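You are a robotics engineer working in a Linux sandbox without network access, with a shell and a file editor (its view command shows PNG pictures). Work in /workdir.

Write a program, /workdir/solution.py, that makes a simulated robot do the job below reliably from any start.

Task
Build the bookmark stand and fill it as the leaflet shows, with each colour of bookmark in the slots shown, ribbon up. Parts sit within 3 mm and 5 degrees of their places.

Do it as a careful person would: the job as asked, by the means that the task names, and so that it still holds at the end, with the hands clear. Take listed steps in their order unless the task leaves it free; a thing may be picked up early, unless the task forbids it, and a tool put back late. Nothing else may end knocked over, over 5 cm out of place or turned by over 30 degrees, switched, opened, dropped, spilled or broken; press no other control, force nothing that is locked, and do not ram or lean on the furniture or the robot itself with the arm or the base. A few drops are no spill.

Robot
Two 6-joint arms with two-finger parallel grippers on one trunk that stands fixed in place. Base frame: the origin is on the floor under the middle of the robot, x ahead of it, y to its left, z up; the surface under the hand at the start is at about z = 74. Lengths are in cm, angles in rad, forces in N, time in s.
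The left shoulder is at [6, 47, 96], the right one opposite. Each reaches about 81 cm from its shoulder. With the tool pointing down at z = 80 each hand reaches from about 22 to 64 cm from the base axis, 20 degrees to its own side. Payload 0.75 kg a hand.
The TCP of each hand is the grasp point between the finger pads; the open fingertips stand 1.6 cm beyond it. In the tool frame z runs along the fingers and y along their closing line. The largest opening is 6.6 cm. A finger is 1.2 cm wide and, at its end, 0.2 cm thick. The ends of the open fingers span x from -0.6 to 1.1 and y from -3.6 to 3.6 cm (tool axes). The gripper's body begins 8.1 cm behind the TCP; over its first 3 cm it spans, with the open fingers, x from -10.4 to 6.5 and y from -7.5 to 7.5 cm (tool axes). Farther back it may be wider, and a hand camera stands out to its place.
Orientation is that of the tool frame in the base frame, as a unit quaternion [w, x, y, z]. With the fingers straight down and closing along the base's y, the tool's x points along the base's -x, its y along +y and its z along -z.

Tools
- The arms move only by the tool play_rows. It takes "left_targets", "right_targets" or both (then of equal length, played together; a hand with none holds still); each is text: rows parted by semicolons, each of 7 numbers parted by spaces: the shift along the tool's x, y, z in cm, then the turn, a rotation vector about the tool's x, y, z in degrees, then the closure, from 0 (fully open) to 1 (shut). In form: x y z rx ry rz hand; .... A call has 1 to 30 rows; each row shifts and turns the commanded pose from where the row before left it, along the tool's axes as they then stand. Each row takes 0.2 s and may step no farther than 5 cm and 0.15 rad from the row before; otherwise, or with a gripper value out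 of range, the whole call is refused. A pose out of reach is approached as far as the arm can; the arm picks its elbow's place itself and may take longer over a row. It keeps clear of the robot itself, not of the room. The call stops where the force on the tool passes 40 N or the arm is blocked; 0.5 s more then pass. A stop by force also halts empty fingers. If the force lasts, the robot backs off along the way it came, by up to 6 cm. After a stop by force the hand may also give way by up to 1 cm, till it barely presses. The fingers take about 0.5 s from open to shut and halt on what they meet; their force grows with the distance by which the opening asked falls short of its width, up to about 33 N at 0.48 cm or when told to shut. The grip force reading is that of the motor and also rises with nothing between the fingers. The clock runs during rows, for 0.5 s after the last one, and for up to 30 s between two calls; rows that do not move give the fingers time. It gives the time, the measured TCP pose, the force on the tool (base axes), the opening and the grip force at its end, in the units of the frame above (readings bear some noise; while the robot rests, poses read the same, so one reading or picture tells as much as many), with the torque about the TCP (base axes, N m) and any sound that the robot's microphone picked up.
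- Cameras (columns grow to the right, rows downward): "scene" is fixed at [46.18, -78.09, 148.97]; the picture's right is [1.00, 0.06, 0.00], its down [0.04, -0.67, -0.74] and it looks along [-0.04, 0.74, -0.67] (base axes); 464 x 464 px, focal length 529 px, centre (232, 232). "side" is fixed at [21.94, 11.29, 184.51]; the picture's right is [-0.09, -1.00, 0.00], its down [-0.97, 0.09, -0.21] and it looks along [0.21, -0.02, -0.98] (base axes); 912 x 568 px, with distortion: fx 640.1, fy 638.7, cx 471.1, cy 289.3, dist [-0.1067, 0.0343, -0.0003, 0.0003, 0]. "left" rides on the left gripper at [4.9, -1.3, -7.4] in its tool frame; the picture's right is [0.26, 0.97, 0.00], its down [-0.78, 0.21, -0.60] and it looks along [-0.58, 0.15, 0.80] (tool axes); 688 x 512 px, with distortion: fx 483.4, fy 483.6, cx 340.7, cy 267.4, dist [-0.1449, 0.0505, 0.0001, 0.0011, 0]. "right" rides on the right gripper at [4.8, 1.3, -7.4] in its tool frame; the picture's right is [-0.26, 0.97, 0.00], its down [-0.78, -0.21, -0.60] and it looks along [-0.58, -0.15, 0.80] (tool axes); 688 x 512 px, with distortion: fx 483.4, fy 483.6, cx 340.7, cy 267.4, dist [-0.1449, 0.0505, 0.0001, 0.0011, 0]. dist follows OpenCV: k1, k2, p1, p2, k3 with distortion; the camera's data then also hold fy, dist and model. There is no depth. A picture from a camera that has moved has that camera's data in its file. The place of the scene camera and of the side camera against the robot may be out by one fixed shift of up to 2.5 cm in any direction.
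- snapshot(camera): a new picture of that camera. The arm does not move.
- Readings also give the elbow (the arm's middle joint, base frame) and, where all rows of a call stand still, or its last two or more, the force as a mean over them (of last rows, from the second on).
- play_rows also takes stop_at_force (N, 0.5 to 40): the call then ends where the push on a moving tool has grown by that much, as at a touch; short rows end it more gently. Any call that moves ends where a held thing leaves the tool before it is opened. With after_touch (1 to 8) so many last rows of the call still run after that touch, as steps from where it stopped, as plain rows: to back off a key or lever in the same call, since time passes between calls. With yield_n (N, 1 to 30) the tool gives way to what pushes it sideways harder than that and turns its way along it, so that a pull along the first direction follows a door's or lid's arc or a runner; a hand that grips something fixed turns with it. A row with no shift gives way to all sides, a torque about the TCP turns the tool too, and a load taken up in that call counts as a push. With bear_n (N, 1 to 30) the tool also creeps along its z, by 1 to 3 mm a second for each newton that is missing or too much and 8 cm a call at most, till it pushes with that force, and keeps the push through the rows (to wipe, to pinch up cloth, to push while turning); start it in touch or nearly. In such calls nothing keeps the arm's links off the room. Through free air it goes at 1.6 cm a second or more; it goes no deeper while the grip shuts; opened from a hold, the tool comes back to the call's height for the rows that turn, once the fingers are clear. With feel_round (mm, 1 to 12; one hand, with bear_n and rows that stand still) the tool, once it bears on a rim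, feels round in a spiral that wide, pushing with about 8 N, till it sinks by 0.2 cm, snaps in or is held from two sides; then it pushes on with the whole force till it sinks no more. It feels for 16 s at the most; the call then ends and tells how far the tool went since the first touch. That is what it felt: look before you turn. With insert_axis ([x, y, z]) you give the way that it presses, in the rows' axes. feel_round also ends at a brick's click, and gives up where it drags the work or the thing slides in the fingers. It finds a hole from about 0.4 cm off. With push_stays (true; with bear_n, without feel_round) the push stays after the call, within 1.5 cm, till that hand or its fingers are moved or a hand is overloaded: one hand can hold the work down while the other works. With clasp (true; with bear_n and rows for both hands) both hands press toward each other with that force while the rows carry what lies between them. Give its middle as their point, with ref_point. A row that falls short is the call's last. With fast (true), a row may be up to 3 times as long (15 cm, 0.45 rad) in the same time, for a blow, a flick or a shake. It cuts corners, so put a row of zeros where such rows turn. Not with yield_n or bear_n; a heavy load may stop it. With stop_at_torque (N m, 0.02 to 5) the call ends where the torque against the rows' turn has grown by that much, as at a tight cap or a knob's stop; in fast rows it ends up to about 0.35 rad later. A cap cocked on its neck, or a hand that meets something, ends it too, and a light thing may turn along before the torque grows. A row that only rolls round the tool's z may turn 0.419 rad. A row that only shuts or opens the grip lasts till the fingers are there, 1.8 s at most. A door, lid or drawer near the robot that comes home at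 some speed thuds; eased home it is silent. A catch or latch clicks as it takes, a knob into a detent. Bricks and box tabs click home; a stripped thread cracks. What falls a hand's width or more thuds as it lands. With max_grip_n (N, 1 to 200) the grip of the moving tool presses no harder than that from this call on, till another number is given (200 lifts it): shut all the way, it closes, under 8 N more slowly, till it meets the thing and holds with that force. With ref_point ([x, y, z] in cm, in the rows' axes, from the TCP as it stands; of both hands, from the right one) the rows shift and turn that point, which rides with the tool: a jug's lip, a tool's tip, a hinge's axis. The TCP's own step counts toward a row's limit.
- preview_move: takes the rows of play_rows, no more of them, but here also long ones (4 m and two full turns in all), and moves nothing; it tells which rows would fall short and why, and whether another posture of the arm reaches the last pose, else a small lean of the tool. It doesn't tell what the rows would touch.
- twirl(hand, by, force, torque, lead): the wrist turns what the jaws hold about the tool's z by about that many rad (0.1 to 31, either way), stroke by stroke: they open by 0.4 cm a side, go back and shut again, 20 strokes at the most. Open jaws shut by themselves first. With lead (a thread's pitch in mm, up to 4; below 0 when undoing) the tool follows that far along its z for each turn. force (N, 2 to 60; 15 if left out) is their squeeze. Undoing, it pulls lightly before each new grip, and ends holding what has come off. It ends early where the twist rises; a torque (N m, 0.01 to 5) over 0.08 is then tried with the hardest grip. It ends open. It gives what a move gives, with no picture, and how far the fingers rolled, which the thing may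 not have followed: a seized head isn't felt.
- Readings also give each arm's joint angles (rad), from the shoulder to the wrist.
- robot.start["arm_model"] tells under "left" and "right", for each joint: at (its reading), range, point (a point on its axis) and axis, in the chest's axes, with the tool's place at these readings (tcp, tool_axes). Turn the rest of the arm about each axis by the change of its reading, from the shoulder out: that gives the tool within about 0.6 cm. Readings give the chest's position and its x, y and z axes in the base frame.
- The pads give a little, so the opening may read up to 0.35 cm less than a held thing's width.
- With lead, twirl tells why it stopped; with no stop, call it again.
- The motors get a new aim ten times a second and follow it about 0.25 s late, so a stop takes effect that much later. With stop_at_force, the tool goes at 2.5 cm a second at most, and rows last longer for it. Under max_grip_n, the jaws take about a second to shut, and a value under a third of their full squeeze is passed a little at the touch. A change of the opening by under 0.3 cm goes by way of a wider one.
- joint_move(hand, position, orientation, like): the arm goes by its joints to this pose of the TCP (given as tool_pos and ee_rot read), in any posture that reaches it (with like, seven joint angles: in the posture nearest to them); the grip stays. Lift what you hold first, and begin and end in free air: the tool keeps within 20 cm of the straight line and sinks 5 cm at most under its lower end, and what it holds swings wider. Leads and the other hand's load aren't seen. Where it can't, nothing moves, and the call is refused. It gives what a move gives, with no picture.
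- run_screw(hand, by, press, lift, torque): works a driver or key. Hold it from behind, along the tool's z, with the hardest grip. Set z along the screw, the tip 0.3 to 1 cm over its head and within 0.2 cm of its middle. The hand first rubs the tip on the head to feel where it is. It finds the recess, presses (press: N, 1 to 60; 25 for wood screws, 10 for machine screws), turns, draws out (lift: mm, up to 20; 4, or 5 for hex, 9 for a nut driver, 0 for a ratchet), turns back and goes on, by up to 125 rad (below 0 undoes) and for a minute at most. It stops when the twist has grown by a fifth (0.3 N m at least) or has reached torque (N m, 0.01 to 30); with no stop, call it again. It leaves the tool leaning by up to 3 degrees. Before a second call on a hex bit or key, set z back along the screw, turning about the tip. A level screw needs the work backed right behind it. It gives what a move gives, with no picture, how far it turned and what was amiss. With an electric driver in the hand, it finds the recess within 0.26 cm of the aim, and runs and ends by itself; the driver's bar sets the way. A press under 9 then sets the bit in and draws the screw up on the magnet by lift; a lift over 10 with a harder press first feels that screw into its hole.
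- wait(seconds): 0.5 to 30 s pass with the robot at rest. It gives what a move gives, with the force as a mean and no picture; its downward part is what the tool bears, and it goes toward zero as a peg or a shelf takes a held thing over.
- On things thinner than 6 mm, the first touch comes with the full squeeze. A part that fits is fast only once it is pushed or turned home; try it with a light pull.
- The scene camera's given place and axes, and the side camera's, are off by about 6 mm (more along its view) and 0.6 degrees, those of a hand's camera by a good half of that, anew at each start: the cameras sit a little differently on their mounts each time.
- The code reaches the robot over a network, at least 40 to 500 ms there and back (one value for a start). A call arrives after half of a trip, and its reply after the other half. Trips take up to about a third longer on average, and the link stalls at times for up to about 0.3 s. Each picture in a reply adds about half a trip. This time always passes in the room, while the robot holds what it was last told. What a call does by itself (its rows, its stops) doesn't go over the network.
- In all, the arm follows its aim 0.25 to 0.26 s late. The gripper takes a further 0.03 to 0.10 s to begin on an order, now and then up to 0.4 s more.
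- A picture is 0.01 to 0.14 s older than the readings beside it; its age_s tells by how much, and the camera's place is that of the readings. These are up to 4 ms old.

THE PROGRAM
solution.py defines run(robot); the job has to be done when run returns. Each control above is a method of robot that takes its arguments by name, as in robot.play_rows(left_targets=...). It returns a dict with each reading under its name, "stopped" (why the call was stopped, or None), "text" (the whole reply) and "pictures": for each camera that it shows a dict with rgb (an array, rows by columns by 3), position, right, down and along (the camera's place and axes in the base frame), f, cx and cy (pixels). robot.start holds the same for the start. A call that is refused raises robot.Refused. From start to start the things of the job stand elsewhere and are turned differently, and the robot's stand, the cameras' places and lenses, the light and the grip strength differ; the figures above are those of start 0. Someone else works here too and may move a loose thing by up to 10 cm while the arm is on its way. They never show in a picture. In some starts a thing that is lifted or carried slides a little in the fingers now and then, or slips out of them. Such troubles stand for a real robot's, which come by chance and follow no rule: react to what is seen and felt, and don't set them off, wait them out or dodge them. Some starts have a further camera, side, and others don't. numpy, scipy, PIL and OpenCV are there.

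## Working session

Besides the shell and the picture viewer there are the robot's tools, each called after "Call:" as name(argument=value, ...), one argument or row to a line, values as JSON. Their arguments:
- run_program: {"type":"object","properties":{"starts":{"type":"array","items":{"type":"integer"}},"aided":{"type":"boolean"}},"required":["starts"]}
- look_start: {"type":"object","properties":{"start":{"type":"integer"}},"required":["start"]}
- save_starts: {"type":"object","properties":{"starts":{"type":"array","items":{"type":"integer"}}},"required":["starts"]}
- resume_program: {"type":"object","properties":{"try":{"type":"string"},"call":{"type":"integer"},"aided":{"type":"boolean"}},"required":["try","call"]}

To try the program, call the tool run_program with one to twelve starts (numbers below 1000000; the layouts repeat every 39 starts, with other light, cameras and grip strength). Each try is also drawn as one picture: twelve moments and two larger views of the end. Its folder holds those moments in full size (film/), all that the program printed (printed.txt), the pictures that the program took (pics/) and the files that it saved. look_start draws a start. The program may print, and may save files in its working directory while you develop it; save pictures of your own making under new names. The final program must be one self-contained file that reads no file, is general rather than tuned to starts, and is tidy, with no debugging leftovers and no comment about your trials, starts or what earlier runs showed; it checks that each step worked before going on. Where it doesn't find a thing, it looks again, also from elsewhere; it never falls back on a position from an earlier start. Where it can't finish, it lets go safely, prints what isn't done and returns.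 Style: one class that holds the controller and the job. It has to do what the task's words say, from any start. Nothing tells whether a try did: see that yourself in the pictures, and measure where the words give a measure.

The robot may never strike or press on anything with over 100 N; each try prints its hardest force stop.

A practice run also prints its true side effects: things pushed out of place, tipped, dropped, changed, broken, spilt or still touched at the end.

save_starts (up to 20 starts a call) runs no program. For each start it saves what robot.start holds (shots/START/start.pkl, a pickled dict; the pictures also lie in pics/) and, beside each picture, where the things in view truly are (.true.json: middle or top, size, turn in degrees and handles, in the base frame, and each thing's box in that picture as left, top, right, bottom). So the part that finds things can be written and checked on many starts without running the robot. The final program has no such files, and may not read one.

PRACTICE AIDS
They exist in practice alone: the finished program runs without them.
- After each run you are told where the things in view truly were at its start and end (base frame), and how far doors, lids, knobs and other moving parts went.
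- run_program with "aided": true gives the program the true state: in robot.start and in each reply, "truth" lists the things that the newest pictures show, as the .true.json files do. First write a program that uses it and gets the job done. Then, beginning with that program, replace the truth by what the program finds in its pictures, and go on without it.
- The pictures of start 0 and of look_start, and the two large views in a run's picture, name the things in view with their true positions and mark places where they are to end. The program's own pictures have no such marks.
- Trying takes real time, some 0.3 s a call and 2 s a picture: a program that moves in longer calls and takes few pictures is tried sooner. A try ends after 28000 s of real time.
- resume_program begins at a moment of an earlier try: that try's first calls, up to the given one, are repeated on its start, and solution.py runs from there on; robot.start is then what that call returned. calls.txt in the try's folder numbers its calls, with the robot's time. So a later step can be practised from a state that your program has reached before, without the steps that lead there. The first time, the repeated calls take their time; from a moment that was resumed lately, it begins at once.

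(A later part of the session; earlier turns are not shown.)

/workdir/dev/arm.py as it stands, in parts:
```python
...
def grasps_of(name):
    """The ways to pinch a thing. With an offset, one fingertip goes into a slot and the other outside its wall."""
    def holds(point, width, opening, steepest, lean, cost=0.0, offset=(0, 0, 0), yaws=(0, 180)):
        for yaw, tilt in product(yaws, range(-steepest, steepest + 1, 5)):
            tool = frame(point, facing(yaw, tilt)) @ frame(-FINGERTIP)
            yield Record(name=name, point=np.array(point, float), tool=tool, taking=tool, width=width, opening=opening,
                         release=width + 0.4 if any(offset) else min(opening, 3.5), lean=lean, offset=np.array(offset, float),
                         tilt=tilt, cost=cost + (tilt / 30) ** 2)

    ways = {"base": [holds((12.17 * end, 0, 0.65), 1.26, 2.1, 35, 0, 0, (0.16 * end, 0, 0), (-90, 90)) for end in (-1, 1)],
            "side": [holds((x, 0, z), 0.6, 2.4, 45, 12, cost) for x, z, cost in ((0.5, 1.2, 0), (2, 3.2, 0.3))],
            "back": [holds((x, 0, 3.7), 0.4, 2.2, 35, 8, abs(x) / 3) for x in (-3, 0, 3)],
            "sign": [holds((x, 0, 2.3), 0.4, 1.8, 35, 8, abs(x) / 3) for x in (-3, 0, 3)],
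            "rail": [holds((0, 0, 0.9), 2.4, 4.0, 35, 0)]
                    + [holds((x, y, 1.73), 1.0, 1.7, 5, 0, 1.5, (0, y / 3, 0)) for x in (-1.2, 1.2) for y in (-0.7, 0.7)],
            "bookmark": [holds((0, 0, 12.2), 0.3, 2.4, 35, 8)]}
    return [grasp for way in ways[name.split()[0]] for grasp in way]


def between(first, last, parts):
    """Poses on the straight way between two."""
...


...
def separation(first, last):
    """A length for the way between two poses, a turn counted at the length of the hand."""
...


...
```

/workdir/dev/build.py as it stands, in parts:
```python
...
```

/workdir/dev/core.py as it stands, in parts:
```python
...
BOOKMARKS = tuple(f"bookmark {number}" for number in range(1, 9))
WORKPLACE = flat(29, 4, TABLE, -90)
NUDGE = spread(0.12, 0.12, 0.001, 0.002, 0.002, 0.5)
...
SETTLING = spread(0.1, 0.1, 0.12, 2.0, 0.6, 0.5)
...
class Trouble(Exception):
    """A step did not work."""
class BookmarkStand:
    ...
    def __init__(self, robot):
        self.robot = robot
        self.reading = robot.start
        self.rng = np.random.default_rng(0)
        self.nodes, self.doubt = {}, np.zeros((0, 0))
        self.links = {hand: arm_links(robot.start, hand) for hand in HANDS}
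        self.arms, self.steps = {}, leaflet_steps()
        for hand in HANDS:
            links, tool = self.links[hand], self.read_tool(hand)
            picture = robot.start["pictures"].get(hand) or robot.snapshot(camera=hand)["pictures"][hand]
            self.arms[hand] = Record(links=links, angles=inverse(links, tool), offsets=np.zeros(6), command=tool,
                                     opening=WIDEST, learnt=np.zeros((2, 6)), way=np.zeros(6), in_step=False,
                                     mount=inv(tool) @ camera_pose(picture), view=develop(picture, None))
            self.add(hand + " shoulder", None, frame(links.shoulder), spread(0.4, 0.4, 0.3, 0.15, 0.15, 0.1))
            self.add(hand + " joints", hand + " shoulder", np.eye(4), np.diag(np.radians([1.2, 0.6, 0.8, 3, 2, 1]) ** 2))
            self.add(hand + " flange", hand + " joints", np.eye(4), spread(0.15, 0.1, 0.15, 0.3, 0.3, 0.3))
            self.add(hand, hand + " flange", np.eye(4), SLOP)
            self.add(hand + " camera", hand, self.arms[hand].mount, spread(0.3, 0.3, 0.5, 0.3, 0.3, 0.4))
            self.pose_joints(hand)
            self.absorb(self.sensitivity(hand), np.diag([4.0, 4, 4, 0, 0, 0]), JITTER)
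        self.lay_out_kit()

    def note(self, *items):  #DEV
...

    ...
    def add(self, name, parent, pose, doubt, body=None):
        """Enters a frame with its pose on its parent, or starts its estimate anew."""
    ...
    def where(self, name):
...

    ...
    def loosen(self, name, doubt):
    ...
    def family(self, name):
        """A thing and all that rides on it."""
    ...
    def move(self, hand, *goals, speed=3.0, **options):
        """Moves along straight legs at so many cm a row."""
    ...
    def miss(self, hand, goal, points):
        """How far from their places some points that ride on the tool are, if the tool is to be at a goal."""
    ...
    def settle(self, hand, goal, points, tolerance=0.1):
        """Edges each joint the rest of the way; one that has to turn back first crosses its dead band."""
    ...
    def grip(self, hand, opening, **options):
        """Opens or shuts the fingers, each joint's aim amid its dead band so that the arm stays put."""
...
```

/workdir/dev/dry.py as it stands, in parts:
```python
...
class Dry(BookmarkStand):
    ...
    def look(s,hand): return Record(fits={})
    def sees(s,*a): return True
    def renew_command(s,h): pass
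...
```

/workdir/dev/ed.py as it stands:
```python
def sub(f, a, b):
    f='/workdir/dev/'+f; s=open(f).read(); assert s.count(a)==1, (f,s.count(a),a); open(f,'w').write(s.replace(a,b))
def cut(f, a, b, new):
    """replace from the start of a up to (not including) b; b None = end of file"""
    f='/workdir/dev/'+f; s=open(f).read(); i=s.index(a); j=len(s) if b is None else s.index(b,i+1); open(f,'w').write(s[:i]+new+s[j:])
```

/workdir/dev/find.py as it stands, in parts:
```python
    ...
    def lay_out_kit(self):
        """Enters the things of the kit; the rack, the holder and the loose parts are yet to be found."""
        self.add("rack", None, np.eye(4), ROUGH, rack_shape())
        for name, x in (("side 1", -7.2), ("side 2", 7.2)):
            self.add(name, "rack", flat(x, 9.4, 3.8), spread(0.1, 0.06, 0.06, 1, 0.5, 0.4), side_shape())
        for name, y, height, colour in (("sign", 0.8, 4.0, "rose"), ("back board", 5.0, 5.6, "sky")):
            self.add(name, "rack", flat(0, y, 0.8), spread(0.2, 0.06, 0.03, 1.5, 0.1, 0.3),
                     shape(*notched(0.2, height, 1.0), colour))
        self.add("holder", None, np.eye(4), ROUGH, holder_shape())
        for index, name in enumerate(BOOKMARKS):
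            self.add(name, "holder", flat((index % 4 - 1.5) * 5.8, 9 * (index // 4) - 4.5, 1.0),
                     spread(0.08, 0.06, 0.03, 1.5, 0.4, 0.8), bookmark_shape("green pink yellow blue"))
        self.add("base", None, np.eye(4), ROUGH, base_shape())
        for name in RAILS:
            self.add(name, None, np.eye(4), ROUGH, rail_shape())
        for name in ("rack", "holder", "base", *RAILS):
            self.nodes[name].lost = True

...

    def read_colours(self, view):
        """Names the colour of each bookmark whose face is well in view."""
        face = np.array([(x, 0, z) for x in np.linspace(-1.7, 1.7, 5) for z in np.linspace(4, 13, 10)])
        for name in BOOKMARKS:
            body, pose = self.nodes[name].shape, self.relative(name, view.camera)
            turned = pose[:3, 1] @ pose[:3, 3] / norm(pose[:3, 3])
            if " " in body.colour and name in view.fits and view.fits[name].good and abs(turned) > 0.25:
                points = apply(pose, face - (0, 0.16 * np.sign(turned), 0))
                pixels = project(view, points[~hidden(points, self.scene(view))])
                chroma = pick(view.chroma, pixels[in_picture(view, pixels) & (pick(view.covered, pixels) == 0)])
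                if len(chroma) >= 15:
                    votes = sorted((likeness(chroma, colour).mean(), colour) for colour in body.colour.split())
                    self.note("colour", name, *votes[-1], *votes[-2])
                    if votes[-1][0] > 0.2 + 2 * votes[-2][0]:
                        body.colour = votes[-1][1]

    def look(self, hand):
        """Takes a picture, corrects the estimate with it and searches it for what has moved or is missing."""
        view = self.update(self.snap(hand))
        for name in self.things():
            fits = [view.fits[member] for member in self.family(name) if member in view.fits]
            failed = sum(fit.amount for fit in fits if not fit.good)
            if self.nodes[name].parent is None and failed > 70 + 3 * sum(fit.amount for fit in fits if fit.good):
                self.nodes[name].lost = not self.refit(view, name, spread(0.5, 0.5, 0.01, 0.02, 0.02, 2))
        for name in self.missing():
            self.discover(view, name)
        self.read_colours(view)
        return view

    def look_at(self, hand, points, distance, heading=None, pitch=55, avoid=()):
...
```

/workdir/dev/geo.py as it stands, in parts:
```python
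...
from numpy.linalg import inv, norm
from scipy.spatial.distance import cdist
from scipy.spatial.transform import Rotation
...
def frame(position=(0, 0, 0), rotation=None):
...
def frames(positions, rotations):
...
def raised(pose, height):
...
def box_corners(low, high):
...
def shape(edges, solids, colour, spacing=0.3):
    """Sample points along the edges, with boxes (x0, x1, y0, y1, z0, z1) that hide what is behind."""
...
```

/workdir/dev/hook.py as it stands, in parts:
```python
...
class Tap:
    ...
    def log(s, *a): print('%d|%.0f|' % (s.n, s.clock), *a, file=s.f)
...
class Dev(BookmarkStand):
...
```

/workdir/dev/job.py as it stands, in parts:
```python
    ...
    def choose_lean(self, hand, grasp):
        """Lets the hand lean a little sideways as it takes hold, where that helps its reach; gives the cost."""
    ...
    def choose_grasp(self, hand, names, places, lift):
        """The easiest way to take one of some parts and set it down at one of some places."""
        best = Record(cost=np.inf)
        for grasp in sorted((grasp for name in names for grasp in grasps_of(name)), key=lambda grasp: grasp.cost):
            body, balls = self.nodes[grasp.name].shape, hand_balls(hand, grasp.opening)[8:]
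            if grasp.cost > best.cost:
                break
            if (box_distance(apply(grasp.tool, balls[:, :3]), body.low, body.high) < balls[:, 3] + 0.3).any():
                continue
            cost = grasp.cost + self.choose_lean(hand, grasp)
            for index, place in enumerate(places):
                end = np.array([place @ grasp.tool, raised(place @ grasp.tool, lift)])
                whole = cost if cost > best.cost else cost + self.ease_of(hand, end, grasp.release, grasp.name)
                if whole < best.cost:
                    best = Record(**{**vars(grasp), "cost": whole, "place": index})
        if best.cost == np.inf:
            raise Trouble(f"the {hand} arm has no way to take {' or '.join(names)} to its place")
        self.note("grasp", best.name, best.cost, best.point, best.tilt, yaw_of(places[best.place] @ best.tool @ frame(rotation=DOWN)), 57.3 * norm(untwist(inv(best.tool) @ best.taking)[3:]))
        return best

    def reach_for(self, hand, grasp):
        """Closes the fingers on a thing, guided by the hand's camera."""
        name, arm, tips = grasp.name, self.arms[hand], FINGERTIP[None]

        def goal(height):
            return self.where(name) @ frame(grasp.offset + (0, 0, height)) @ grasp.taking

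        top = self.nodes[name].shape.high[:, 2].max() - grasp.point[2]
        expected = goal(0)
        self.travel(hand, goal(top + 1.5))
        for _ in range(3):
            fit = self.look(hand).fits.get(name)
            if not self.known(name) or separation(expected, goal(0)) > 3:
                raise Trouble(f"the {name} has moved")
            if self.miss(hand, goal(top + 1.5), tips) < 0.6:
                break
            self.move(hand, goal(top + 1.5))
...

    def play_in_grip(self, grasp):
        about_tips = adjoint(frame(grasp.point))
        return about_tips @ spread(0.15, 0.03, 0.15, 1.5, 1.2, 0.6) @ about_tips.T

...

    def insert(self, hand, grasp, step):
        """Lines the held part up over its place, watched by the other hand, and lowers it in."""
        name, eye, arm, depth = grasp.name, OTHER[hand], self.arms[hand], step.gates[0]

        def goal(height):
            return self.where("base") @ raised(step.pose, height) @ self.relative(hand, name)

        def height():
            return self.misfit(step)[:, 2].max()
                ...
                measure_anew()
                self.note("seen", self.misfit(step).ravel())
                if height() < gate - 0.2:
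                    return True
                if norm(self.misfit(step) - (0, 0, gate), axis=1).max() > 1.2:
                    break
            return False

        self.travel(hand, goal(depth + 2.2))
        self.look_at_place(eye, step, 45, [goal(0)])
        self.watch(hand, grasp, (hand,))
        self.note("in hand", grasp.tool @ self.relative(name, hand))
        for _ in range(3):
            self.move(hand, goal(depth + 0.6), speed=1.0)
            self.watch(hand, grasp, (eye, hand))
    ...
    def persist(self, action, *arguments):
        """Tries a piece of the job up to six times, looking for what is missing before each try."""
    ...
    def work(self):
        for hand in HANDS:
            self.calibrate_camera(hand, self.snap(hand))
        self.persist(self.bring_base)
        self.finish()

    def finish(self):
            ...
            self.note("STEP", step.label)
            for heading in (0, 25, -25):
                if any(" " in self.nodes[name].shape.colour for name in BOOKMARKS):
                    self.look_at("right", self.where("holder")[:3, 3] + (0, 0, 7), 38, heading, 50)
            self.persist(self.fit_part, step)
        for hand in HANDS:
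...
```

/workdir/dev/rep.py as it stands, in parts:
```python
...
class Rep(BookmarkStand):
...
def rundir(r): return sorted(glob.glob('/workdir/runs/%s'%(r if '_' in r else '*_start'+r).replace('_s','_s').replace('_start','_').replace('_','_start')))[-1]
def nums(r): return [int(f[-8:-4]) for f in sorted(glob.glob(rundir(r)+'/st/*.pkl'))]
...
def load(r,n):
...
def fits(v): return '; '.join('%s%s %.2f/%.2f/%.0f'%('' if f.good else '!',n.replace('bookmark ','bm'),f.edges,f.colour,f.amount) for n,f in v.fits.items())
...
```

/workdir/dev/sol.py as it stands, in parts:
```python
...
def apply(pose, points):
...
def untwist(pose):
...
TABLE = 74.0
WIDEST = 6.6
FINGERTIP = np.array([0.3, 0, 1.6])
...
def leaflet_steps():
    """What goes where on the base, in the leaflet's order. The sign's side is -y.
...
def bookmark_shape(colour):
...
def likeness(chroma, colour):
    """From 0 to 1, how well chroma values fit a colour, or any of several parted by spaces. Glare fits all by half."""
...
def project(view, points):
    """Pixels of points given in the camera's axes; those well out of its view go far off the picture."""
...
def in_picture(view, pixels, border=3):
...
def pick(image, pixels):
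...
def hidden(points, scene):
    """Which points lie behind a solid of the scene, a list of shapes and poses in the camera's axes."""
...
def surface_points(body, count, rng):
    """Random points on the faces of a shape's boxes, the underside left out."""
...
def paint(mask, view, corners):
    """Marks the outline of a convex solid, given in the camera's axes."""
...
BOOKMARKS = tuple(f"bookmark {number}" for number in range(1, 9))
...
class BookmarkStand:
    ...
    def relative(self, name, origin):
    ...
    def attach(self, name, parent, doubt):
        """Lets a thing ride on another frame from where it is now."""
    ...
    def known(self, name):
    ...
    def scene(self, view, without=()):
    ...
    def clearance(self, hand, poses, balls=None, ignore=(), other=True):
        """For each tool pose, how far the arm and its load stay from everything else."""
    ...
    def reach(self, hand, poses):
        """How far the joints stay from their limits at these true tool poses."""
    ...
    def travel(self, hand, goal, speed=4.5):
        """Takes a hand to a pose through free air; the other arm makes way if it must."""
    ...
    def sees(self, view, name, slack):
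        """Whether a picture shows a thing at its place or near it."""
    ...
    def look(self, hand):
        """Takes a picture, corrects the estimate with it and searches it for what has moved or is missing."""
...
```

```bash
cd /workdir/dev
./lg 014_4 -B6 -A2 "DROP" | cut -c1-200; cat show.py; cat > d1.py <<'E'
from rep import *
Rep.loud=False
C='green pink yellow blue'.split()
face = np.array([(x, 0, z) for x in np.linspace(-1.7, 1.7, 5) for z in np.linspace(3, 13, 12)])
r=sys.argv[1]
for n in nums(r)[:int(sys.argv[2])]:
    s,h,p=load(r,n)
    if h!='right': continue
    v=s.look(h);out=[]
    for name in BOOKMARKS:
        pose=s.relative(name,v.camera);turned=pose[:3,1]@pose[:3,3]/norm(pose[:3,3])
        if not s.known(name): continue
        pts=apply(pose,face-(0,.16*np.sign(turned),0));px=project(v,pts[~hidden(pts,s.scene(v))]);ch=pick(v.chroma,px[in_picture(v,px)&(pick(v.covered,px)==0)])
        if len(ch)<5: out.append('-');continue
        g=ch[:,2].copy();ch[:,2]=0
        out.append('%s%d g%.1f:'%('' if name in v.fits and v.fits[name].good else '!',len(ch),g.mean())+'/'.join('%.0f'%(likeness(ch,c)*(1-g)).sum() for c in C))
    print(n,' | '.join(out))
E
OMP_NUM_THREADS=1 python3 d1.py 015_1 24
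```

```text
183 TEXT ['stops so far: 1']
184 TEXT ['stops so far: 1']
185 TEXT ['stops so far: 1']
186 TEXT ['stops so far: 1']
187 TEXT ['stops so far: 2', 'stopped in row 16 (left hand): the arm was blocked; the commanded pose is now the measured one']
188 TEXT ['stops so far: 2', 'stopped in row 12 (left hand): the held thing left the tool; the commanded pose is now the measured one']
188 DROP back board [25.38 14.93 80.79 20.94 -6.05 -109.96] .0 1, -.01, 96.01]
chest axes: [[1.0, .0, .0], [.0, 1.0, .0], [.0, .0, 1.0]]
stops so far: 2
from sol import *
def overlay(s,view,rgb,z=1,names=None):
    im=cv2.resize(rgb,None,fx=z,fy=z,interpolation=cv2.INTER_CUBIC);sc=s.scene(view)
    for n in names or s.things():
        e=visible_edges(view,s.nodes[n].shape,s.relative(n,view.camera),sc)
        f=view.fits.get(n);col=(0,0,255) if f is None else (255,0,255) if f.good else (255,0,0)
        for u in e.pixels: cv2.circle(im,tuple(np.rint(((u+.5)*z-.5)*16).astype(int)),12,col,-1,cv2.LINE_AA,4)
    return im[::-1,::-1].copy()
def dots(im,uv,col=(255,0,255),z=1,r=12):
    for u in uv: cv2.circle(im,tuple(np.rint(((u+.5)*z-.5)*16).astype(int)),r,col,-1,cv2.LINE_AA,4)
    return im
def grid(ims,cols):
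    ims=list(ims)+[ims[0]*0]*(-len(ims)%cols)
    return np.vstack([np.hstack(ims[i:i+cols]) for i in range(0,len(ims),cols)])
def save(im,f='/workdir/my/m.jpg',k=1):
    if k!=1: im=cv2.resize(im,None,fx=k,fy=k,interpolation=cv2.INTER_AREA)
    cv2.imwrite(f,im[...,::-1])
class Fake:
    def __init__(s,start): s.start=start;s.pics=dict(start['pictures'])
    def snapshot(s,camera): return dict(pictures={camera:s.pics[camera]})
def plot(series,w=1000,h=150,label=''):
    im=np.full((h,w,3),255,np.uint8);lo=min(np.min(s) for s in series);hi=max(np.max(s) for s in series)+1e-9
    for s,c in zip(series,[(0,0,0),(255,0,0),(0,0,255),(0,160,0)]):
        p=np.c_[np.linspace(5,w-5,len(s)),h-5-(np.array(s)-lo)/(hi-lo)*(h-10)];cv2.polylines(im,[(p*16).astype(np.int32)],False,c,1,cv2.LINE_AA,4)
    cv2.putText(im,'%s %.2f..%.2f'%(label,lo,hi),(5,14),0,.45,(0,0,0));im[-1]=128;return im
2 
8 - | 49 g0.1:41/0/0/0 | 56 g0.0:0/0/0/46 | 60 g0.0:0/50/0/0 | 44 g1.0:0/0/0/0 | 38 g1.0:0/0/0/0 | 60 g1.0:0/0/0/0 | 60 g0.0:0/0/47/0
12 - | - | - | - | - | - | - | -
14 - | - | - | - | - | - | - | -
29 - | - | - | - | - | - | - | -
31 51 g0.2:0/1/20/0 | 41 g0.3:28/0/0/0 | 41 g0.0:0/0/0/33 | 53 g0.0:0/46/0/0 | 59 g1.0:0/0/0/0 | 60 g1.0:0/0/0/0 | 60 g1.0:0/0/0/0 | 60 g0.0:0/0/41/0
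33 31 g0.3:0/1/12/0 | 50 g0.3:26/0/0/3 | 45 g0.0:0/0/0/35 | 31 g0.0:0/27/0/0 | 60 g1.0:0/0/0/0 | 60 g1.0:0/0/0/0 | 60 g1.0:0/0/0/0 | 58 g0.0:0/0/37/0
35 45 g0.2:0/1/17/0 | 38 g0.3:21/0/0/1 | 31 g0.0:0/0/0/25 | 48 g0.0:0/41/0/0 | 58 g1.0:0/0/0/0 | 60 g1.0:0/0/0/0 | 60 g1.0:0/0/0/0 | 60 g0.0:0/0/42/0
44 - | - | - | - | - | - | - | -
47 - | - | - | - | - | - | - | -
52 - | - | - | - | - | - | - | -
54 - | - | - | - | - | - | - | -
58 - | - | - | - | - | - | - | -
60 48 g0.2:2/1/23/0 | 38 g0.3:18/0/0/3 | 36 g0.0:0/0/0/30 | 50 g0.0:0/47/0/0 | 60 g1.0:0/0/0/0 | 60 g1.0:0/0/0/0 | 60 g0.7:14/0/0/0 | 48 g0.0:0/0/39/0
62 28 g0.2:1/1/12/0 | 38 g0.3:19/0/0/1 | 45 g0.0:0/0/0/36 | 38 g0.0:0/36/0/0 | 60 g1.0:0/0/0/0 | 60 g1.0:0/0/0/1 | 60 g0.7:14/0/0/0 | 60 g0.0:0/0/47/0
64 !48 g0.1:2/1/25/0 | 48 g0.2:28/0/0/1 | 33 g0.0:0/0/0/27 | 41 g0.0:0/35/0/0 | 58 g1.0:0/0/0/0 | 60 g0.9:0/0/0/3 | 60 g0.7:15/0/0/0 | 60 g0.0:0/0/49/0
75 - | - | - | - | - | - | - | -
```

```bash
cd /workdir/dev; cat > d2.py <<'E'
import glob,re,collections
R=collections.defaultdict(list)
for f in sorted(glob.glob('/workdir/runs/01[345]_*/log.txt')):
    name=None;last=None
    for l in open(f):
        m=re.search(r'\| grasp (side \d|rail \d|sign|back board|bookmark \d)',l)
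        if m: name=m.group(1).replace('bookmark ','bm');last=None
        if ' slide ' in l: name='base'
        if ' SEE ' in l and name:
            m=re.search(r'(!?)'+name+r' ([\d.]+)/([\d.]+)/([\d.]+)/(\d+)',l)
            last=m and '%s%s/%s'%(m.group(1),m.group(2)[1:],m.group(5)) or '-'
        if 'at grasp' in l and name: R[name[:2]+name[2:4].strip('0123456789')].append(last);name='base'
for k,v in R.items(): print(k,*v)
E
python3 d2.py
```

```text
base .98/60 .95/60 .68/61 .74/57 .95/54 .97/57 .89/58 .00/59 .99/65 .77/60 .66/59 .97/56 .96/61 .55/64
side .83/194 .85/204 .87/200 .81/223 .84/196 .86/210 .75/209 .86/208 .90/207 .78/208 .87/198 .83/207 .90/168 .84/200 .88/193 .78/225 .82/198 .51/219 .90/206 .81/210 .79/222 .81/199 .84/207 .83/207 .78/224 .79/209 .84/204 .79/209 .84/206
back .91/77 .90/76 .89/77 .91/77 .86/72 .86/76 .90/84 .65/72 .89/72 .83/76 .83/77 .90/89 .81/67 .90/72
rail .93/188 .95/182 .85/172 .96/139 .78/172 .93/119 .97/135 .98/128 .94/188 .88/145 .87/158 .95/131 .95/175 .87/131 .96/134 .83/117 .96/129 .94/185 .87/176 .94/134 .96/127 .90/145 .95/132 .95/131 .93/119 .74/121 .95/132
sign .83/84 .81/87 .78/84 .79/89 .74/84 .94/56 .77/85 .85/88 .70/86
bm .65/58 .63/78 !.18/72 .70/82 !.40/90 .48/102 !.38/74 !.35/67 !.40/69 .53/79 .66/81 !.42/66 !.45/60 !.38/63 !.47/62 !.34/67 .65/87 !.31/105 !.33/100 !.31/99 !.32/100 !.39/99 .67/57 !.26/39 !.23/79 !.23/63 !.10/57 !.11/70 !.46/74 .55/82 .60/84 .53/82 .55/74 !.43/78 .62/77 .67/78 .65/78 .49/78 !.26/49 .59/67 !.32/82 .48/77 .48/84
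```

```bash
cd /workdir/dev; cat > e1.py <<'E'
from ed import *
cut('job.py','    def reach_for(','    def play_in_grip(','''    def height_over(self, grasp):
        """How far a thing stands out above the point where it is pinched."""
        rotation = self.where(grasp.name)[:3, :3]
        return ((self.nodes[grasp.name].shape.points - grasp.point) @ rotation[2]).max()

    def reach_for(self, hand, grasp):
        """Closes the fingers on a thing, guided by the hand's camera."""
        name, tips, top = grasp.name, FINGERTIP[None], self.height_over(grasp)

        def goal(height, aim=1.0):
            return raised(self.where(name) @ frame(aim * grasp.offset) @ grasp.taking, height)

        def look_again():
            self.look(hand)
            if not self.known(name) or separation(expected, goal(0)) > 3:
                raise Trouble(f"the {name} has moved")

        expected = goal(0)
        self.travel(hand, goal(max(top + 1.5, TABLE + 11 - apply(expected, FINGERTIP)[2])))
        look_again()
        if self.clearance(hand, goal(top + 1.5)[None], ignore=[name])[0] < 1:
            self.grip(hand, grasp.opening)
        for _ in range(3):
            if self.miss(hand, goal(top + 1.5), tips) > 0.6:
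                self.move(hand, goal(top + 1.5), speed=2.0)
                look_again()
        self.grip(hand, grasp.opening)
        for aim in (1.15, 1.55, 0.75):
            if grasp.offset.any():
                self.move(hand, goal(top + 0.4, aim))
                self.settle(hand, goal(top + 0.4, aim), tips)
            self.move(hand, goal(0, aim), speed=1.2, learn=not grasp.offset.any())
            self.note("at grasp", inv(goal(0)) @ self.where(hand))
            if not grasp.offset.any() or (self.where(hand) - goal(0))[2, 3] < top - 0.3:
                break
            self.move(hand, raised(self.where(hand), 1.5), learn=False)
            self.loosen(name, NUDGE)
            look_again()
        self.settle(hand, goal(0, aim), tips, 0.2 if top > 1 else 0.1)
        width = self.grip(hand, 0)
        self.note("width", width, inv(goal(0)) @ self.where(hand))
        if not max(0.12, grasp.width - 0.35) < width < grasp.width + 0.25:
            self.grip(hand, grasp.opening)
            self.move(hand, goal(top + 2))
            self.loosen(name, SETTLING)
            raise Trouble(f"the fingers missed the {name}")
        turned = inv(grasp.tool)[:3, :3]
        point = apply(self.relative(name, hand), grasp.point) * (1, 0, 1)
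        self.add(name, hand, frame(point - turned @ grasp.point, turned), self.play_in_grip(grasp))

''')
sub('job.py','''        top = self.nodes[name].shape.high[:, 2].max() - grasp.point[2]
        self.move(hand, raised(self.where(hand), max(top + 1.2, 4)), speed=1.5)''','''        self.move(hand, raised(self.where(hand), max(self.height_over(grasp) + 1.2, 4)), speed=1.5)''')
sub('arm.py','(x, y, 1.73)','(x, y, 1.53)')
# staging
sub('job.py','''        self.travel(hand, goal(depth + 2.2))
''','''        self.travel(hand, self.staging(hand, goal(depth + 0.6)))
''')
sub('job.py','''    def insert(self''','''    def staging(self, hand, pose):
        """A tool pose near another, with room all round and a straight way on."""
        shifts = np.array(list(product((0, -1.5, 1.5), (0, -1.5, 1.5), (1.6, 2.6, 3.8))))
        poses = frames(shifts @ self.where("base")[:3, :3].T, np.eye(3)) @ pose
        free = np.minimum(self.clearance(hand, poses, other=False), 1.4) - 0.1 * norm(shifts, axis=1)
        free += [min(self.clearance(hand, between(first, pose, (0.3, 0.6)), other=False).min(), 0.5) for first in poses]
        return poses[np.argmax(free - 9 * (self.reach(hand, poses) < 0))]

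    def insert(self''')
sub('job.py','''            cost = grasp.cost + self.choose_lean(hand, grasp)
''','''            cost = grasp.cost + self.choose_lean(hand, grasp) + 0.5 * (depths[grasp.name] - min(depths.values()))
''')
sub('job.py','''        best = Record(cost=np.inf)
        for grasp in sorted''','''        best = Record(cost=np.inf)
        depths = {name: self.where(name)[0, 3] * (name in BOOKMARKS) for name in names}
        for grasp in sorted''')
# colours
cut('find.py','    def read_colours(','    def look(','''    def count_colours(self, view):
        """Adds up, for each bookmark in the holder, how much of it shows each colour."""
        if not any(fit.good for name, fit in view.fits.items() if name in self.family("holder")):
            return
        for name in self.family("holder")[1:]:
            body, pose = self.nodes[name].shape, self.relative(name, view.camera)
            inside = np.zeros_like(view.covered)
            paint(inside, view, apply(pose, box_corners(body.low[0], body.high[0])))
            inside = cv2.erode(inside, np.ones((7, 7))) > view.covered
            points = apply(pose, surface_points(body, 400, self.rng))
            pixels = project(view, points[~hidden(points, self.scene(view))])
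            chroma = pick(view.chroma, pixels[in_picture(view, pixels) & pick(inside, pixels)])
            self.votes[BOOKMARKS.index(name)] += [likeness(chroma * (1, 1, 0), colour) @ (1 - chroma[:, 2])
                                                  for colour in PALETTE]

    def sort_bookmarks(self):
        """Names the bookmarks' colours, two of each, looking from more sides while two could be mistaken."""
        for heading, pitch in ((0, 45), (50, 35), (-50, 35), (100, 50), (-100, 50), (140, 60), (-140, 60)):
            self.look_at("right", apply(self.where("holder"), (0, 0, 8)), 36 - abs(heading) / 10, heading, pitch)
            shares = self.votes / (self.votes.sum(1, keepdims=True) + 20)
            colours = linear_sum_assignment(np.tile(shares, 2), maximize=True)[1] % len(PALETTE)
            leads = shares[range(len(colours)), colours][:, None] - shares[:, colours]
            for name, colour in zip(BOOKMARKS, colours):
                self.nodes[name].shape.colour = PALETTE[colour]
            self.note("colours", heading, colours, shares[range(8), colours])
            if (leads + leads.T)[colours[:, None] != colours].min() > 0.5:
                return

''')
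sub('find.py','self.read_colours(view)','self.count_colours(view)')
sub('find.py','bookmark_shape("green pink yellow blue")','bookmark_shape(" ".join(PALETTE))')
sub('core.py','WORKPLACE = ','PALETTE = ("green", "pink", "yellow", "blue")\nWORKPLACE = ')
sub('core.py','''        self.arms, self.steps = {}, leaflet_steps()
''','''        self.arms, self.steps = {}, leaflet_steps()
        self.votes = np.zeros((len(BOOKMARKS), len(PALETTE)))
''')
sub('geo.py','from scipy.spatial.distance','from scipy.optimize import linear_sum_assignment\nfrom scipy.spatial.distance')
sub('job.py','''            for heading in (0, 25, -25):
                if any(" " in self.nodes[name].shape.colour for name in BOOKMARKS):
                    self.look_at("right", self.where("holder")[:3, 3] + (0, 0, 7), 38, heading, 50)
''','')
sub('job.py','''        self.persist(self.bring_base)
''','''        self.persist(self.sort_bookmarks)
        self.persist(self.bring_base)
''')
E
python3 e1.py; python3 build.py; sed -i 's/    def sees(s,\*a): return True/    def sees(s,*a): return True\n    def sort_bookmarks(s): pass/' dry.py; export OMP_NUM_THREADS=1; (timeout 550 python3 dry.py 5 1 7 > o1.txt 2>&1 &  timeout 550 python3 dry.py 13 0 9 > o2.txt 2>&1; wait); cat o1.txt o2.txt
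```

```text
5 12s 1828 r c1.3 t0 sp0.5 r1:0,0/89/0.0 s1:15,0/0/0.6 s2:15,12/0/1.8 bb:0,0/-89/0.0 r1*:0,0/-89/3.4 r2:0,0/-89/0.7 sign:0,0/-89/0.0 b2:-15,0/-89/0.3 b4:5,0/90/0.0 b1:0,0/-89/0.0 b3:0,0/-89/0.0 b8:-25,0/-89/0.7 router-0.8 b6:-15,0/-89/0.2 router-0.3 b7:0,0/-89/0.0 b5:0,0/-89/0.0
1 11s 1709 r c1.4 t0 sp0.9 s1:15,0/0/0.7 s2:15,12/0/1.8 bb:0,0/-89/0.0 r1*:0,0/-89/3.4 r2:0,0/-89/0.7 sign:0,0/-89/0.0 b2:-15,0/-89/0.3 b4:5,0/90/0.0 b1:0,0/-89/0.0 b3:0,0/-89/0.0 b8:-25,0/-89/0.7 router-0.3 b6:-15,0/-89/0.2 router-0.3 b7:0,0/-89/0.0 b5:0,0/-89/0.0
7 11s 1701 r c0.8 t0 sp2.0 s1:15,0/0/0.4 s2:10,4/0/0.7 bb:0,0/-89/0.0 r1*:0,0/-89/3.4 r2:0,0/-89/0.5 sign:0,0/-89/0.0 b2:-15,0/-89/0.3 router-0.8 b4:5,0/90/0.0 b1:0,0/-89/0.0 b3:0,0/-89/0.0 b8:-25,0/-89/0.7 b6:-15,0/-89/0.2 b7:0,0/-89/0.0 b5:-25,0/-89/0.7
13 10s 1721 l c0.3 t0 sp2.0 s1:10,0/0/0.5 s2:0,4/180/0.5 bb:0,0/-89/0.0 r1*:0,0/-89/3.4 r2:0,0/-89/0.7 sign:0,0/-89/0.0 b2:-15,0/-89/0.3 b4:5,0/90/0.0 b1:0,0/-89/0.0 b3:0,0/-89/0.0 b8:-25,0/-89/0.7 b6:-20,0/-89/0.5 b7:-10,0/-89/0.1 b5:-25,4/-89/1.2
0 9s 1688 r c1.2 t0 sp0.4 s1:15,0/0/0.6 s2:15,12/0/1.8 bb:0,0/-90/0.0 r1*:0,0/-90/3.4 r2:0,0/-90/0.7 sign:0,0/-90/0.0 b2:-15,0/-90/0.3 b4:5,0/89/0.0 b1:0,0/-90/0.0 b3:0,0/-90/0.0 b8:-25,0/-90/0.7 b6:-15,0/-90/0.2 b7:0,0/-90/0.0 b5:0,0/-90/0.0
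9 10s 1658 l c0.1 t0 sp1.5 s1:15,0/0/0.4 s2:10,8/0/1.2 bb:0,0/-89/0.0 r1*:0,0/-89/3.4 r2:0,0/-89/0.5 sign:0,0/-89/0.0 b2:-15,0/-89/0.3 router-0.6 b4:5,0/90/0.0 b1:0,0/-89/0.0 b3:0,0/-89/0.0 b8:-25,0/-89/0.7 b6:-15,0/-89/0.2 b7:0,0/-89/0.0 b5:-10,0/-89/0.1
```

```bash
cd /workdir/dev; for r in 015_2 015_1; do ./lg $r -B1 "PLACED.*bookmark" | grep -v "^--" | cut -c1-130; done; cat > d3.py <<'E'
from rep import *
r=sys.argv[1]
for n in nums(r):
    t=pickle.load(open(rundir(r)+'/st/%04d.pkl'%n,'rb'))
    if t[0]!='left': continue
    b=sorted([(round(x['centre'][0]/5.6),-x['centre'][1],x['tilt'],x['centre'][0]) for x in t[3] or [] if x['name'].endswith(' bookmark') and x['centre'][0]<40])
    s=' '.join('%d(%.1f)'%(x[2],x[3]) for x in b)
    if b and s!=globals().get('last'): print(n,s)
    last=s
E
python3 d3.py 015_2 | awk 'NR%2==0'
```

```text
258 seen [.07 -.1 .11 .07 -.07 .14]
262 PLACED green bookmark of the front row [.02 -.12 -.07 -3.4 -.27 .75]
281 seen [-.07 -.25 .02 -.07 -.21 .01]
285 PLACED pink bookmark of the front row [-.03 -.12 -.09 1.98 -.11 .63]
303 seen [.05 -.05 .13 .05 -.02 .13]
307 PLACED yellow bookmark of the front row [.03 -.07 0. -3. -.2 .9]
329 seen [.08 .18 -.04 .08 .18 -.01]
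333 PLACED blue bookmark of the front row [.04 .15 -.05 -2.02 .06 .6]
358 seen [.08 .14 .08 .08 .17 .08]
362 PLACED yellow bookmark of the back row [.02 .1 -.06 -1.24 .3 .57]
415 seen [.24 .19 .18 .24 .19 .18]
419 PLACED blue bookmark of the back row [.26 .09 -0. -.02 .14 .15]
439 seen [.01 .01 -.07 .01 .04 -.07]
443 PLACED green bookmark of the back row [.13 .11 -0. -3.92 -.65 1.32]
465 seen [.04 .11 -.05 .04 .12 -.04]
469 PLACED pink bookmark of the back row [-.02 .01 -.05 .26 .69 .24]
282 seen [-.04 -.1 .15 -.04 -.09 .11]
286 PLACED green bookmark of the front row [.01 -0. -.03 -.78 .05 .58]
314 seen [.01 -.05 .08 .01 -.05 .09]
318 PLACED pink bookmark of the front row [-.01 -.04 -0. 1.45 -.26 .1]
343 seen [.03 -.07 .04 .03 -.06 .06]
347 PLACED yellow bookmark of the front row [.06 -.03 -.03 -.52 -.6 .1]
372 seen [-.24 -.28 .01 -.24 -.24 -.06]
376 PLACED blue bookmark of the front row [-.07 -.03 -.04 2.38 -.47 1.28]
402 seen [-.17 -.17 .1 -.17 -.17 .12]
406 PLACED yellow bookmark of the back row [-.06 -.08 -.05 .58 -.44 .04]
430 seen [-.04 -.13 .15 -.04 -.12 .17]
434 PLACED blue bookmark of the back row [.02 -.01 .01 1.7 -.56 .49]
219 1(26.4)
235 1(26.4)
247 1(26.6)
256 0(26.4)
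262 4(25.9)
274 4(25.9) 1(26.4)
285 4(25.9) 2(26.7)
298 4(25.9) 2(26.7) 1(26.6)
307 5(25.8) 2(26.7) 4(26.1)
324 5(25.8) 2(26.7) 4(26.1) 0(26.6)
333 5(25.8) 2(26.7) 4(26.1) 2(26.9)
347 5(25.8) 2(26.7) 4(26.1) 2(26.9) 0(32.0)
356 5(25.8) 2(26.7) 4(26.1) 2(26.9) 0(32.0)
362 5(25.8) 2(26.8) 4(26.1) 2(26.9) 1(32.1)
383 5(25.8) 2(26.8) 4(26.1) 2(26.9) 0(32.0) 2(32.0)
392 5(25.8) 3(26.8) 4(26.0) 2(26.9) 0(32.0) 1(31.9)
400 5(25.8) 3(26.8) 4(26.0) 2(26.9) 0(32.0) 1(31.9)
406 5(25.8) 3(26.9) 5(26.0) 2(26.9) 6(32.1) 1(32.1)
413 5(25.8) 3(26.9) 5(26.0) 2(26.9) 0(32.0) 1(32.1)
419 5(25.8) 4(26.9) 5(26.0) 2(26.9) 0(31.9) 0(32.0)
433 5(25.8) 4(26.9) 5(26.0) 2(26.9) 0(31.9) 0(32.0) 0(32.1)
439 5(25.8) 4(26.9) 5(26.0) 2(26.9) 0(31.9) 0(32.0) 0(32.0)
454 5(25.8) 4(26.9) 5(26.0) 2(27.0) 0(31.9) 0(32.0) 5(32.7) 0(32.3)
463 5(25.8) 4(27.0) 5(26.0) 2(27.0) 0(31.9) 0(32.0) 5(32.7) 0(32.2)
469 5(25.8) 4(27.0) 5(26.0) 2(27.0) 0(31.9) 0(32.0) 5(32.7) 1(32.1)
```

```bash
cd /workdir/dev; ls /workdir/runs/015_start2/st/*.state | tr '\n' ' '; cat > exp6.py <<'E'
#---
def let_go(s, hand, grasp, parent):
    name = grasp.name; step = next(x for x in s.steps if x.part == name); k = s.steps.index(step) - 6
    def lean(tag):
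        s.loosen(name, SETTLING); s.sees(s.look('left'), name, 4 * SETTLING)
        t = min((x for x in s.robot.truth if x['name'].endswith(' bookmark')), key=lambda x: norm(apply(s.where(name), (0, 0, 7.7)) - x['centre']))
        e = untwist(inv(step.pose) @ s.relative(name, 'base'))
        s.note('X', tag, 'lean %.1f true %d foot %.2f %.2f' % (57.3 * e[3], t['tilt'], e[1], e[2]), 'tip', apply(inv(s.where('base') @ step.pose) @ s.where(hand), FINGERTIP)[1:], s.reading[hand + '_opening'], s.reading[hand + '_contact_force'])
    s.attach(name, parent, SETTLING); lean('held')
    s.grip(hand, (0.6, 2.4)[k % 2]); lean('first')
    s.grip(hand, 2.4); lean('open')
    for o in (.55, .45):
        goal = s.where('base') @ step.pose @ grasp.tool
        s.settle(hand, goal, FINGERTIP[None], .08)
        s.grip(hand, o); lean('funnel')
        s.grip(hand, 2.4); lean('open')
    s.move(hand, raised(s.where(hand), 4.4), speed=1.5); s.grip(hand, WIDEST); lean('lifted')
Dev.let_go = let_go
E
python3 build.py exp6.py; ./lg 015_2 STEP
```

```text
/workdir/runs/015_start2/st/step110.state /workdir/runs/015_start2/st/step141.state /workdir/runs/015_start2/st/step176.state /workdir/runs/015_start2/st/step203.state /workdir/runs/015_start2/st/step262.state /workdir/runs/015_start2/st/step285.state /workdir/runs/015_start2/st/step307.state /workdir/runs/015_start2/st/step333.state /workdir/runs/015_start2/st/step362.state /workdir/runs/015_start2/st/step41.state /workdir/runs/015_start2/st/step419.state /workdir/runs/015_start2/st/step443.state /workdir/runs/015_start2/st/step62.state /workdir/runs/015_start2/st/step84.state 41 STEP right side
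62 STEP left side
84 STEP back board
110 STEP back rail
141 STEP front rail
176 STEP sign
203 STEP green bookmark of the front row
262 STEP pink bookmark of the front row
285 STEP yellow bookmark of the front row
307 STEP blue bookmark of the front row
333 STEP yellow bookmark of the back row
362 STEP blue bookmark of the back row
419 STEP green bookmark of the back row
443 STEP pink bookmark of the back row
```

```bash
cd /workdir/dev; echo /workdir/runs/015_start2/st/step203.state > resume.txt; ./lg 015_2 | awk '$1>=203 && $1<=262' | cut -c1-150 | head -50
```

```text
203 PLACED sign [.04 -.03 .04 .09 -.13 -.02]
203 STEP green bookmark of the front row
203 grasp bookmark 2 .25 [0. 0. 12.2] 15 90.748 .0
207 at grasp [-.16 -.05 .02 .28 .04 -.01]
208 width .18 [-.11 .06 .02 -.05 .18 .04]
214 in hand [-.06 -.05 -.13 -.29 -.02 .16]
217 hover [-.13 .01 1.89 -.13 .04 1.85] [.03 .02 .03 .12 .15 .23]
217 settled [-.13 .01 1.89 -.13 .04 1.85]
218 entry 1.5 [.21 .12 1.23 .21 .13 1.23] [6.0, 13.3, 3.3]
219 seen [.18 -.05 1.4 .18 0. 1.39]
222 settled [.05 .12 1.8 .05 .09 1.82]
223 entry 1.5 [.22 -.03 1.45 .22 -.04 1.48] [-4.0, -9.7, 4.9]
224 seen [.19 .01 1.38 .19 .04 1.41]
226 settled [-.04 -.11 1.94 -.04 -.13 1.93]
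227 entry 1.5 [.21 -.21 1.61 .21 -.21 1.65] [4.4, 9.3, 1.0]
228 seen [.34 -.13 1.6 .34 -.09 1.68]
232 settled [.04 .14 1.89 .04 .12 1.89]
233 entry 1.5 [.17 -.14 1.34 .17 -.16 1.37] [6.2, 15.7, .7]
235 seen [.14 -.19 1.35 .14 -.2 1.36]
237 settled [.02 -.1 1.83 .02 -.09 1.83]
238 entry 1.5 [.05 -.13 1.26 .05 -.13 1.26] [2.2, 7.3, -.5]
240 seen [.13 -.04 1.28 .13 -.02 1.32]
243 settled [.08 .01 2.03 .08 .02 2.03]
244 entry 1.5 [.27 -.07 1.63 .27 -.07 1.65] [3.8, 11.5, 1.5]
245 seen [.23 -.14 1.6 .23 -.13 1.62]
250 hover [.03 -.27 1.96 .03 -.31 1.94] [.03 .02 .03 .15 .16 .28]
253 settled [.09 .15 1.94 .09 .09 1.97]
254 entry 1.5 [.1 -.07 1.25 .1 -.08 1.26] [-3.6, -5.4, 4.2]
256 seen [.02 -.13 .82 .02 -.12 .81]
257 down [.05 -.11 .12 .05 -.09 .13] [6.2, 13.7, 1.8]
258 seen [.07 -.1 .11 .07 -.07 .14]
262 PLACED green bookmark of the front row [.02 -.12 -.07 -3.4 -.27 .75]
262 STEP pink bookmark of the front row
262 grasp bookmark 4 .028 [0. 0. 12.2] 5 90.59 .0
```

Call:
resume_program(
  try="015_start2",
  call=203,
  aided=true,
)

```text
start 2: the program ran to its end; ended at 1008 s after 402 calls; force stops 0; side effects: none; picture: runs/017_start2/film.png
truly, at the start (base frame, cm): bookmark stand base middle [49.0, -6.3, 74.7], turned -91.0 degrees; stepped side middle [58.9, 29.7, 80.1], turned -90.0 degrees; stepped side middle [58.9, 15.3, 80.1], turned -90.0 degrees; slotted rail middle [35.7, -7.8, 75.1], turned -78.0 degrees; slotted rail middle [45.7, 22.5, 75.9], turned -90.0 degrees; pink sign middle [50.3, 22.5, 76.8], turned -90.0 degrees; blue back board middle [54.5, 22.5, 77.6], turned -90.0 degrees; green bookmark middle [54.1, -40.7, 82.7], turned -79.0 degrees; pink bookmark middle [46.4, -48.1, 82.7], turned -79.0 degrees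; yellow bookmark middle [42.7, -31.1, 82.7], turned -79.0 degrees; blue bookmark middle [52.7, -35.0, 82.7], turned -79.0 degrees; yellow bookmark middle [55.2, -46.4, 82.7], turned -79.0 degrees; blue bookmark middle [45.3, -42.4, 82.7], turned -79.0 degrees; green bookmark middle [44.2, -36.7, 82.7], turned -79.0 degrees; pink bookmark middle [51.9, -29.3, 82.7], turned -79.0 degrees; bookmark holder middle [49.0, -38.7, 75.6], turned -79.0 degrees
truly, at the end (base frame, cm): bookmark stand base middle [28.7, 3.7, 74.7], turned -89.0 degrees; stepped side middle [28.9, -7.5, 77.7], turned 1.0 degrees; stepped side middle [28.5, 14.9, 77.7], turned 1.0 degrees; slotted rail middle [26.5, 3.7, 77.3], turned 91.0 degrees; slotted rail middle [32.1, 3.8, 80.5], turned -89.0 degrees; pink sign middle [23.3, 3.6, 77.6], turned -89.0 degrees; blue back board middle [34.1, 3.8, 81.4], turned -89.0 degrees; green bookmark middle [31.9, 1.3, 87.8], turned 91.0 degrees; pink bookmark middle [27.0, 6.3, 84.6], turned -89.0 degrees; yellow bookmark middle [26.1, 1.1, 84.6], turned -89.0 degrees; blue bookmark middle [32.0, 6.4, 87.8], turned 91.0 degrees; yellow bookmark middle [31.5, 11.5, 87.8], turned 91.0 degrees; blue bookmark middle [26.2, -3.9, 84.6], turned 91.0 degrees; green bookmark middle [27.0, 11.4, 84.6], turned -89.0 degrees; pink bookmark middle [31.6, -3.8, 87.8], turned 91.0 degrees; bookmark holder middle [48.6, -38.9, 75.6], turned -78.0 degrees
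```

```bash
cd /workdir/dev; ./lg 017_2 " X \|TROUBLE" | cut -d' ' -f3- | sed 's/lean //; s/true //; s/ \[[^[]*$//' | paste - - - - | cut -c1-230
```

```text
held .8 2 foot -.24 .15 tip [-.33 12.24] .18	first 2.3 2 foot -.25 .14 tip [-.3 12.21] .57	open 4.3 5 foot -.25 .02 tip [-.29 12.26] 2.38	funnel 1.5 0 foot -.21 .13 tip [.1 12.26] .53
open .2 2 foot -.20 .25 tip [.12 12.26] 2.42	funnel .8 1 foot -.18 .24 tip [.01 12.46] .46	open 3.7 4 foot -.20 .14 tip [-0. 12.47] 2.35	lifted 5.0 4 foot -.19 -.10 tip [.01 17.87] 6.56
held .3 1 foot -.18 .22 tip [-.15 12.39] .18	first 3.7 5 foot -.25 .24 tip [-.13 12.33] 2.38	open 3.4 5 foot -.26 .14 tip [-.24 12.39] 2.38	funnel .1 1 foot -.23 .08 tip [.1 12.05] .57
open 3.0 5 foot -.27 .10 tip [.07 12.16] 2.38	funnel .2 1 foot -.22 .01 tip [-.07 12.52] .53	open 2.8 5 foot -.24 .02 tip [-.09 12.58] 2.42	lifted 3.8 5 foot -.24 -.07 tip [-.3 17.4] 6.56
held 1.0 0 foot .11 .02 tip [0. 12.26] .18	first 1.5 1 foot .11 .01 tip [.03 12.41] .55	open 1.8 1 foot .10 .00 tip [.05 12.43] 2.35	funnel .3 1 foot .08 -.00 tip [.11 12.04] .53
open .2 1 foot .05 -.00 tip [.14 12.1] 2.42	funnel 1.0 0 foot .06 -.07 tip [.04 12.37] .46	open .2 1 foot .03 -.08 tip [.04 12.43] 2.35	lifted -.4 1 foot -.05 -.08 tip [.08 16.76] 6.56
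held .1 1 foot .20 -.09 tip [.12 12.53] .18	first -.0 0 foot .20 -.10 tip [.11 12.44] 2.38	open -.2 0 foot .21 -.11 tip [.11 12.44] 2.38	funnel .5 1 foot .22 -.08 tip [0. 12.26] .55
open .6 1 foot .23 -.09 tip [.04 12.26] 2.35	funnel .5 1 foot .23 -.17 tip [.02 12.26] .53	open 1.3 2 foot .25 -.18 tip [.04 12.26] 2.42	lifted .8 2 foot .33 -.21 tip [.07 16.79] 6.6
held -.1 0 foot .23 -.06 tip [.2 11.99] .18	first -.5 0 foot .17 -.09 tip [.11 12.18] .57	open -.8 0 foot .18 -.10 tip [.12 12.09] 2.38	funnel -1.0 0 foot .20 -.15 tip [.09 12.3] .53
open -1.2 0 foot .22 -.17 tip [.15 12.34] 2.42	funnel -.2 1 foot .24 -.22 tip [0. 12.22] .46	open -.1 1 foot .27 -.23 tip [.06 12.2] 2.35	lifted .0 1 foot .34 -.31 tip [.15 16.68] 6.56
held .2 0 foot .15 -.06 tip [.1 12.09] .18	first .3 0 foot .16 -.07 tip [.1 12.04] 2.38	open .2 0 foot .17 -.09 tip [.11 12.29] 2.38	funnel .2 0 foot .15 -.11 tip [.08 12.08] .57
open .1 0 foot .15 -.13 tip [.03 12.08] 2.38	funnel -.1 0 foot .16 -.13 tip [-.03 12.12] .53	open -.1 0 foot .16 -.14 tip [.06 12.15] 2.42	lifted -.8 0 foot .13 -.10 tip [.18 16.54] 6.6
held -.3 1 foot .08 .03 tip [.04 11.95] .18	first -.1 0 foot .06 -.02 tip [-.05 11.92] .55	open -3.1 4 foot .10 .02 tip [-.01 12.07] 2.35	funnel .4 1 foot .08 .03 tip [-.05 12.22] .53
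open .4 1 foot .08 .01 tip [.01 12.22] 2.42	funnel .4 1 foot .06 -.09 tip [-.03 12.37] .46	open .2 1 foot .04 -.13 tip [-0. 12.43] 2.35	lifted .2 1 foot .09 -.06 tip [-.09 17.07] 6.56
held .4 1 foot .24 .07 tip [.03 12.88] .18	first 3.6 5 foot .18 .08 tip [-.02 12.83] 2.38	open 3.7 5 foot .22 .09 tip [-.01 12.83] 2.38	funnel .5 1 foot .27 .10 tip [.08 12.14] .57
open 3.7 5 foot .25 .12 tip [.13 12.08] 2.38	funnel 1.1 1 foot .28 -.01 tip [.01 12.18] .53	open 4.0 5 foot .26 .00 tip [.01 12.18] 2.42	lifted 4.2 5 foot .32 -.17 tip [.02 16.42] 6.56
```

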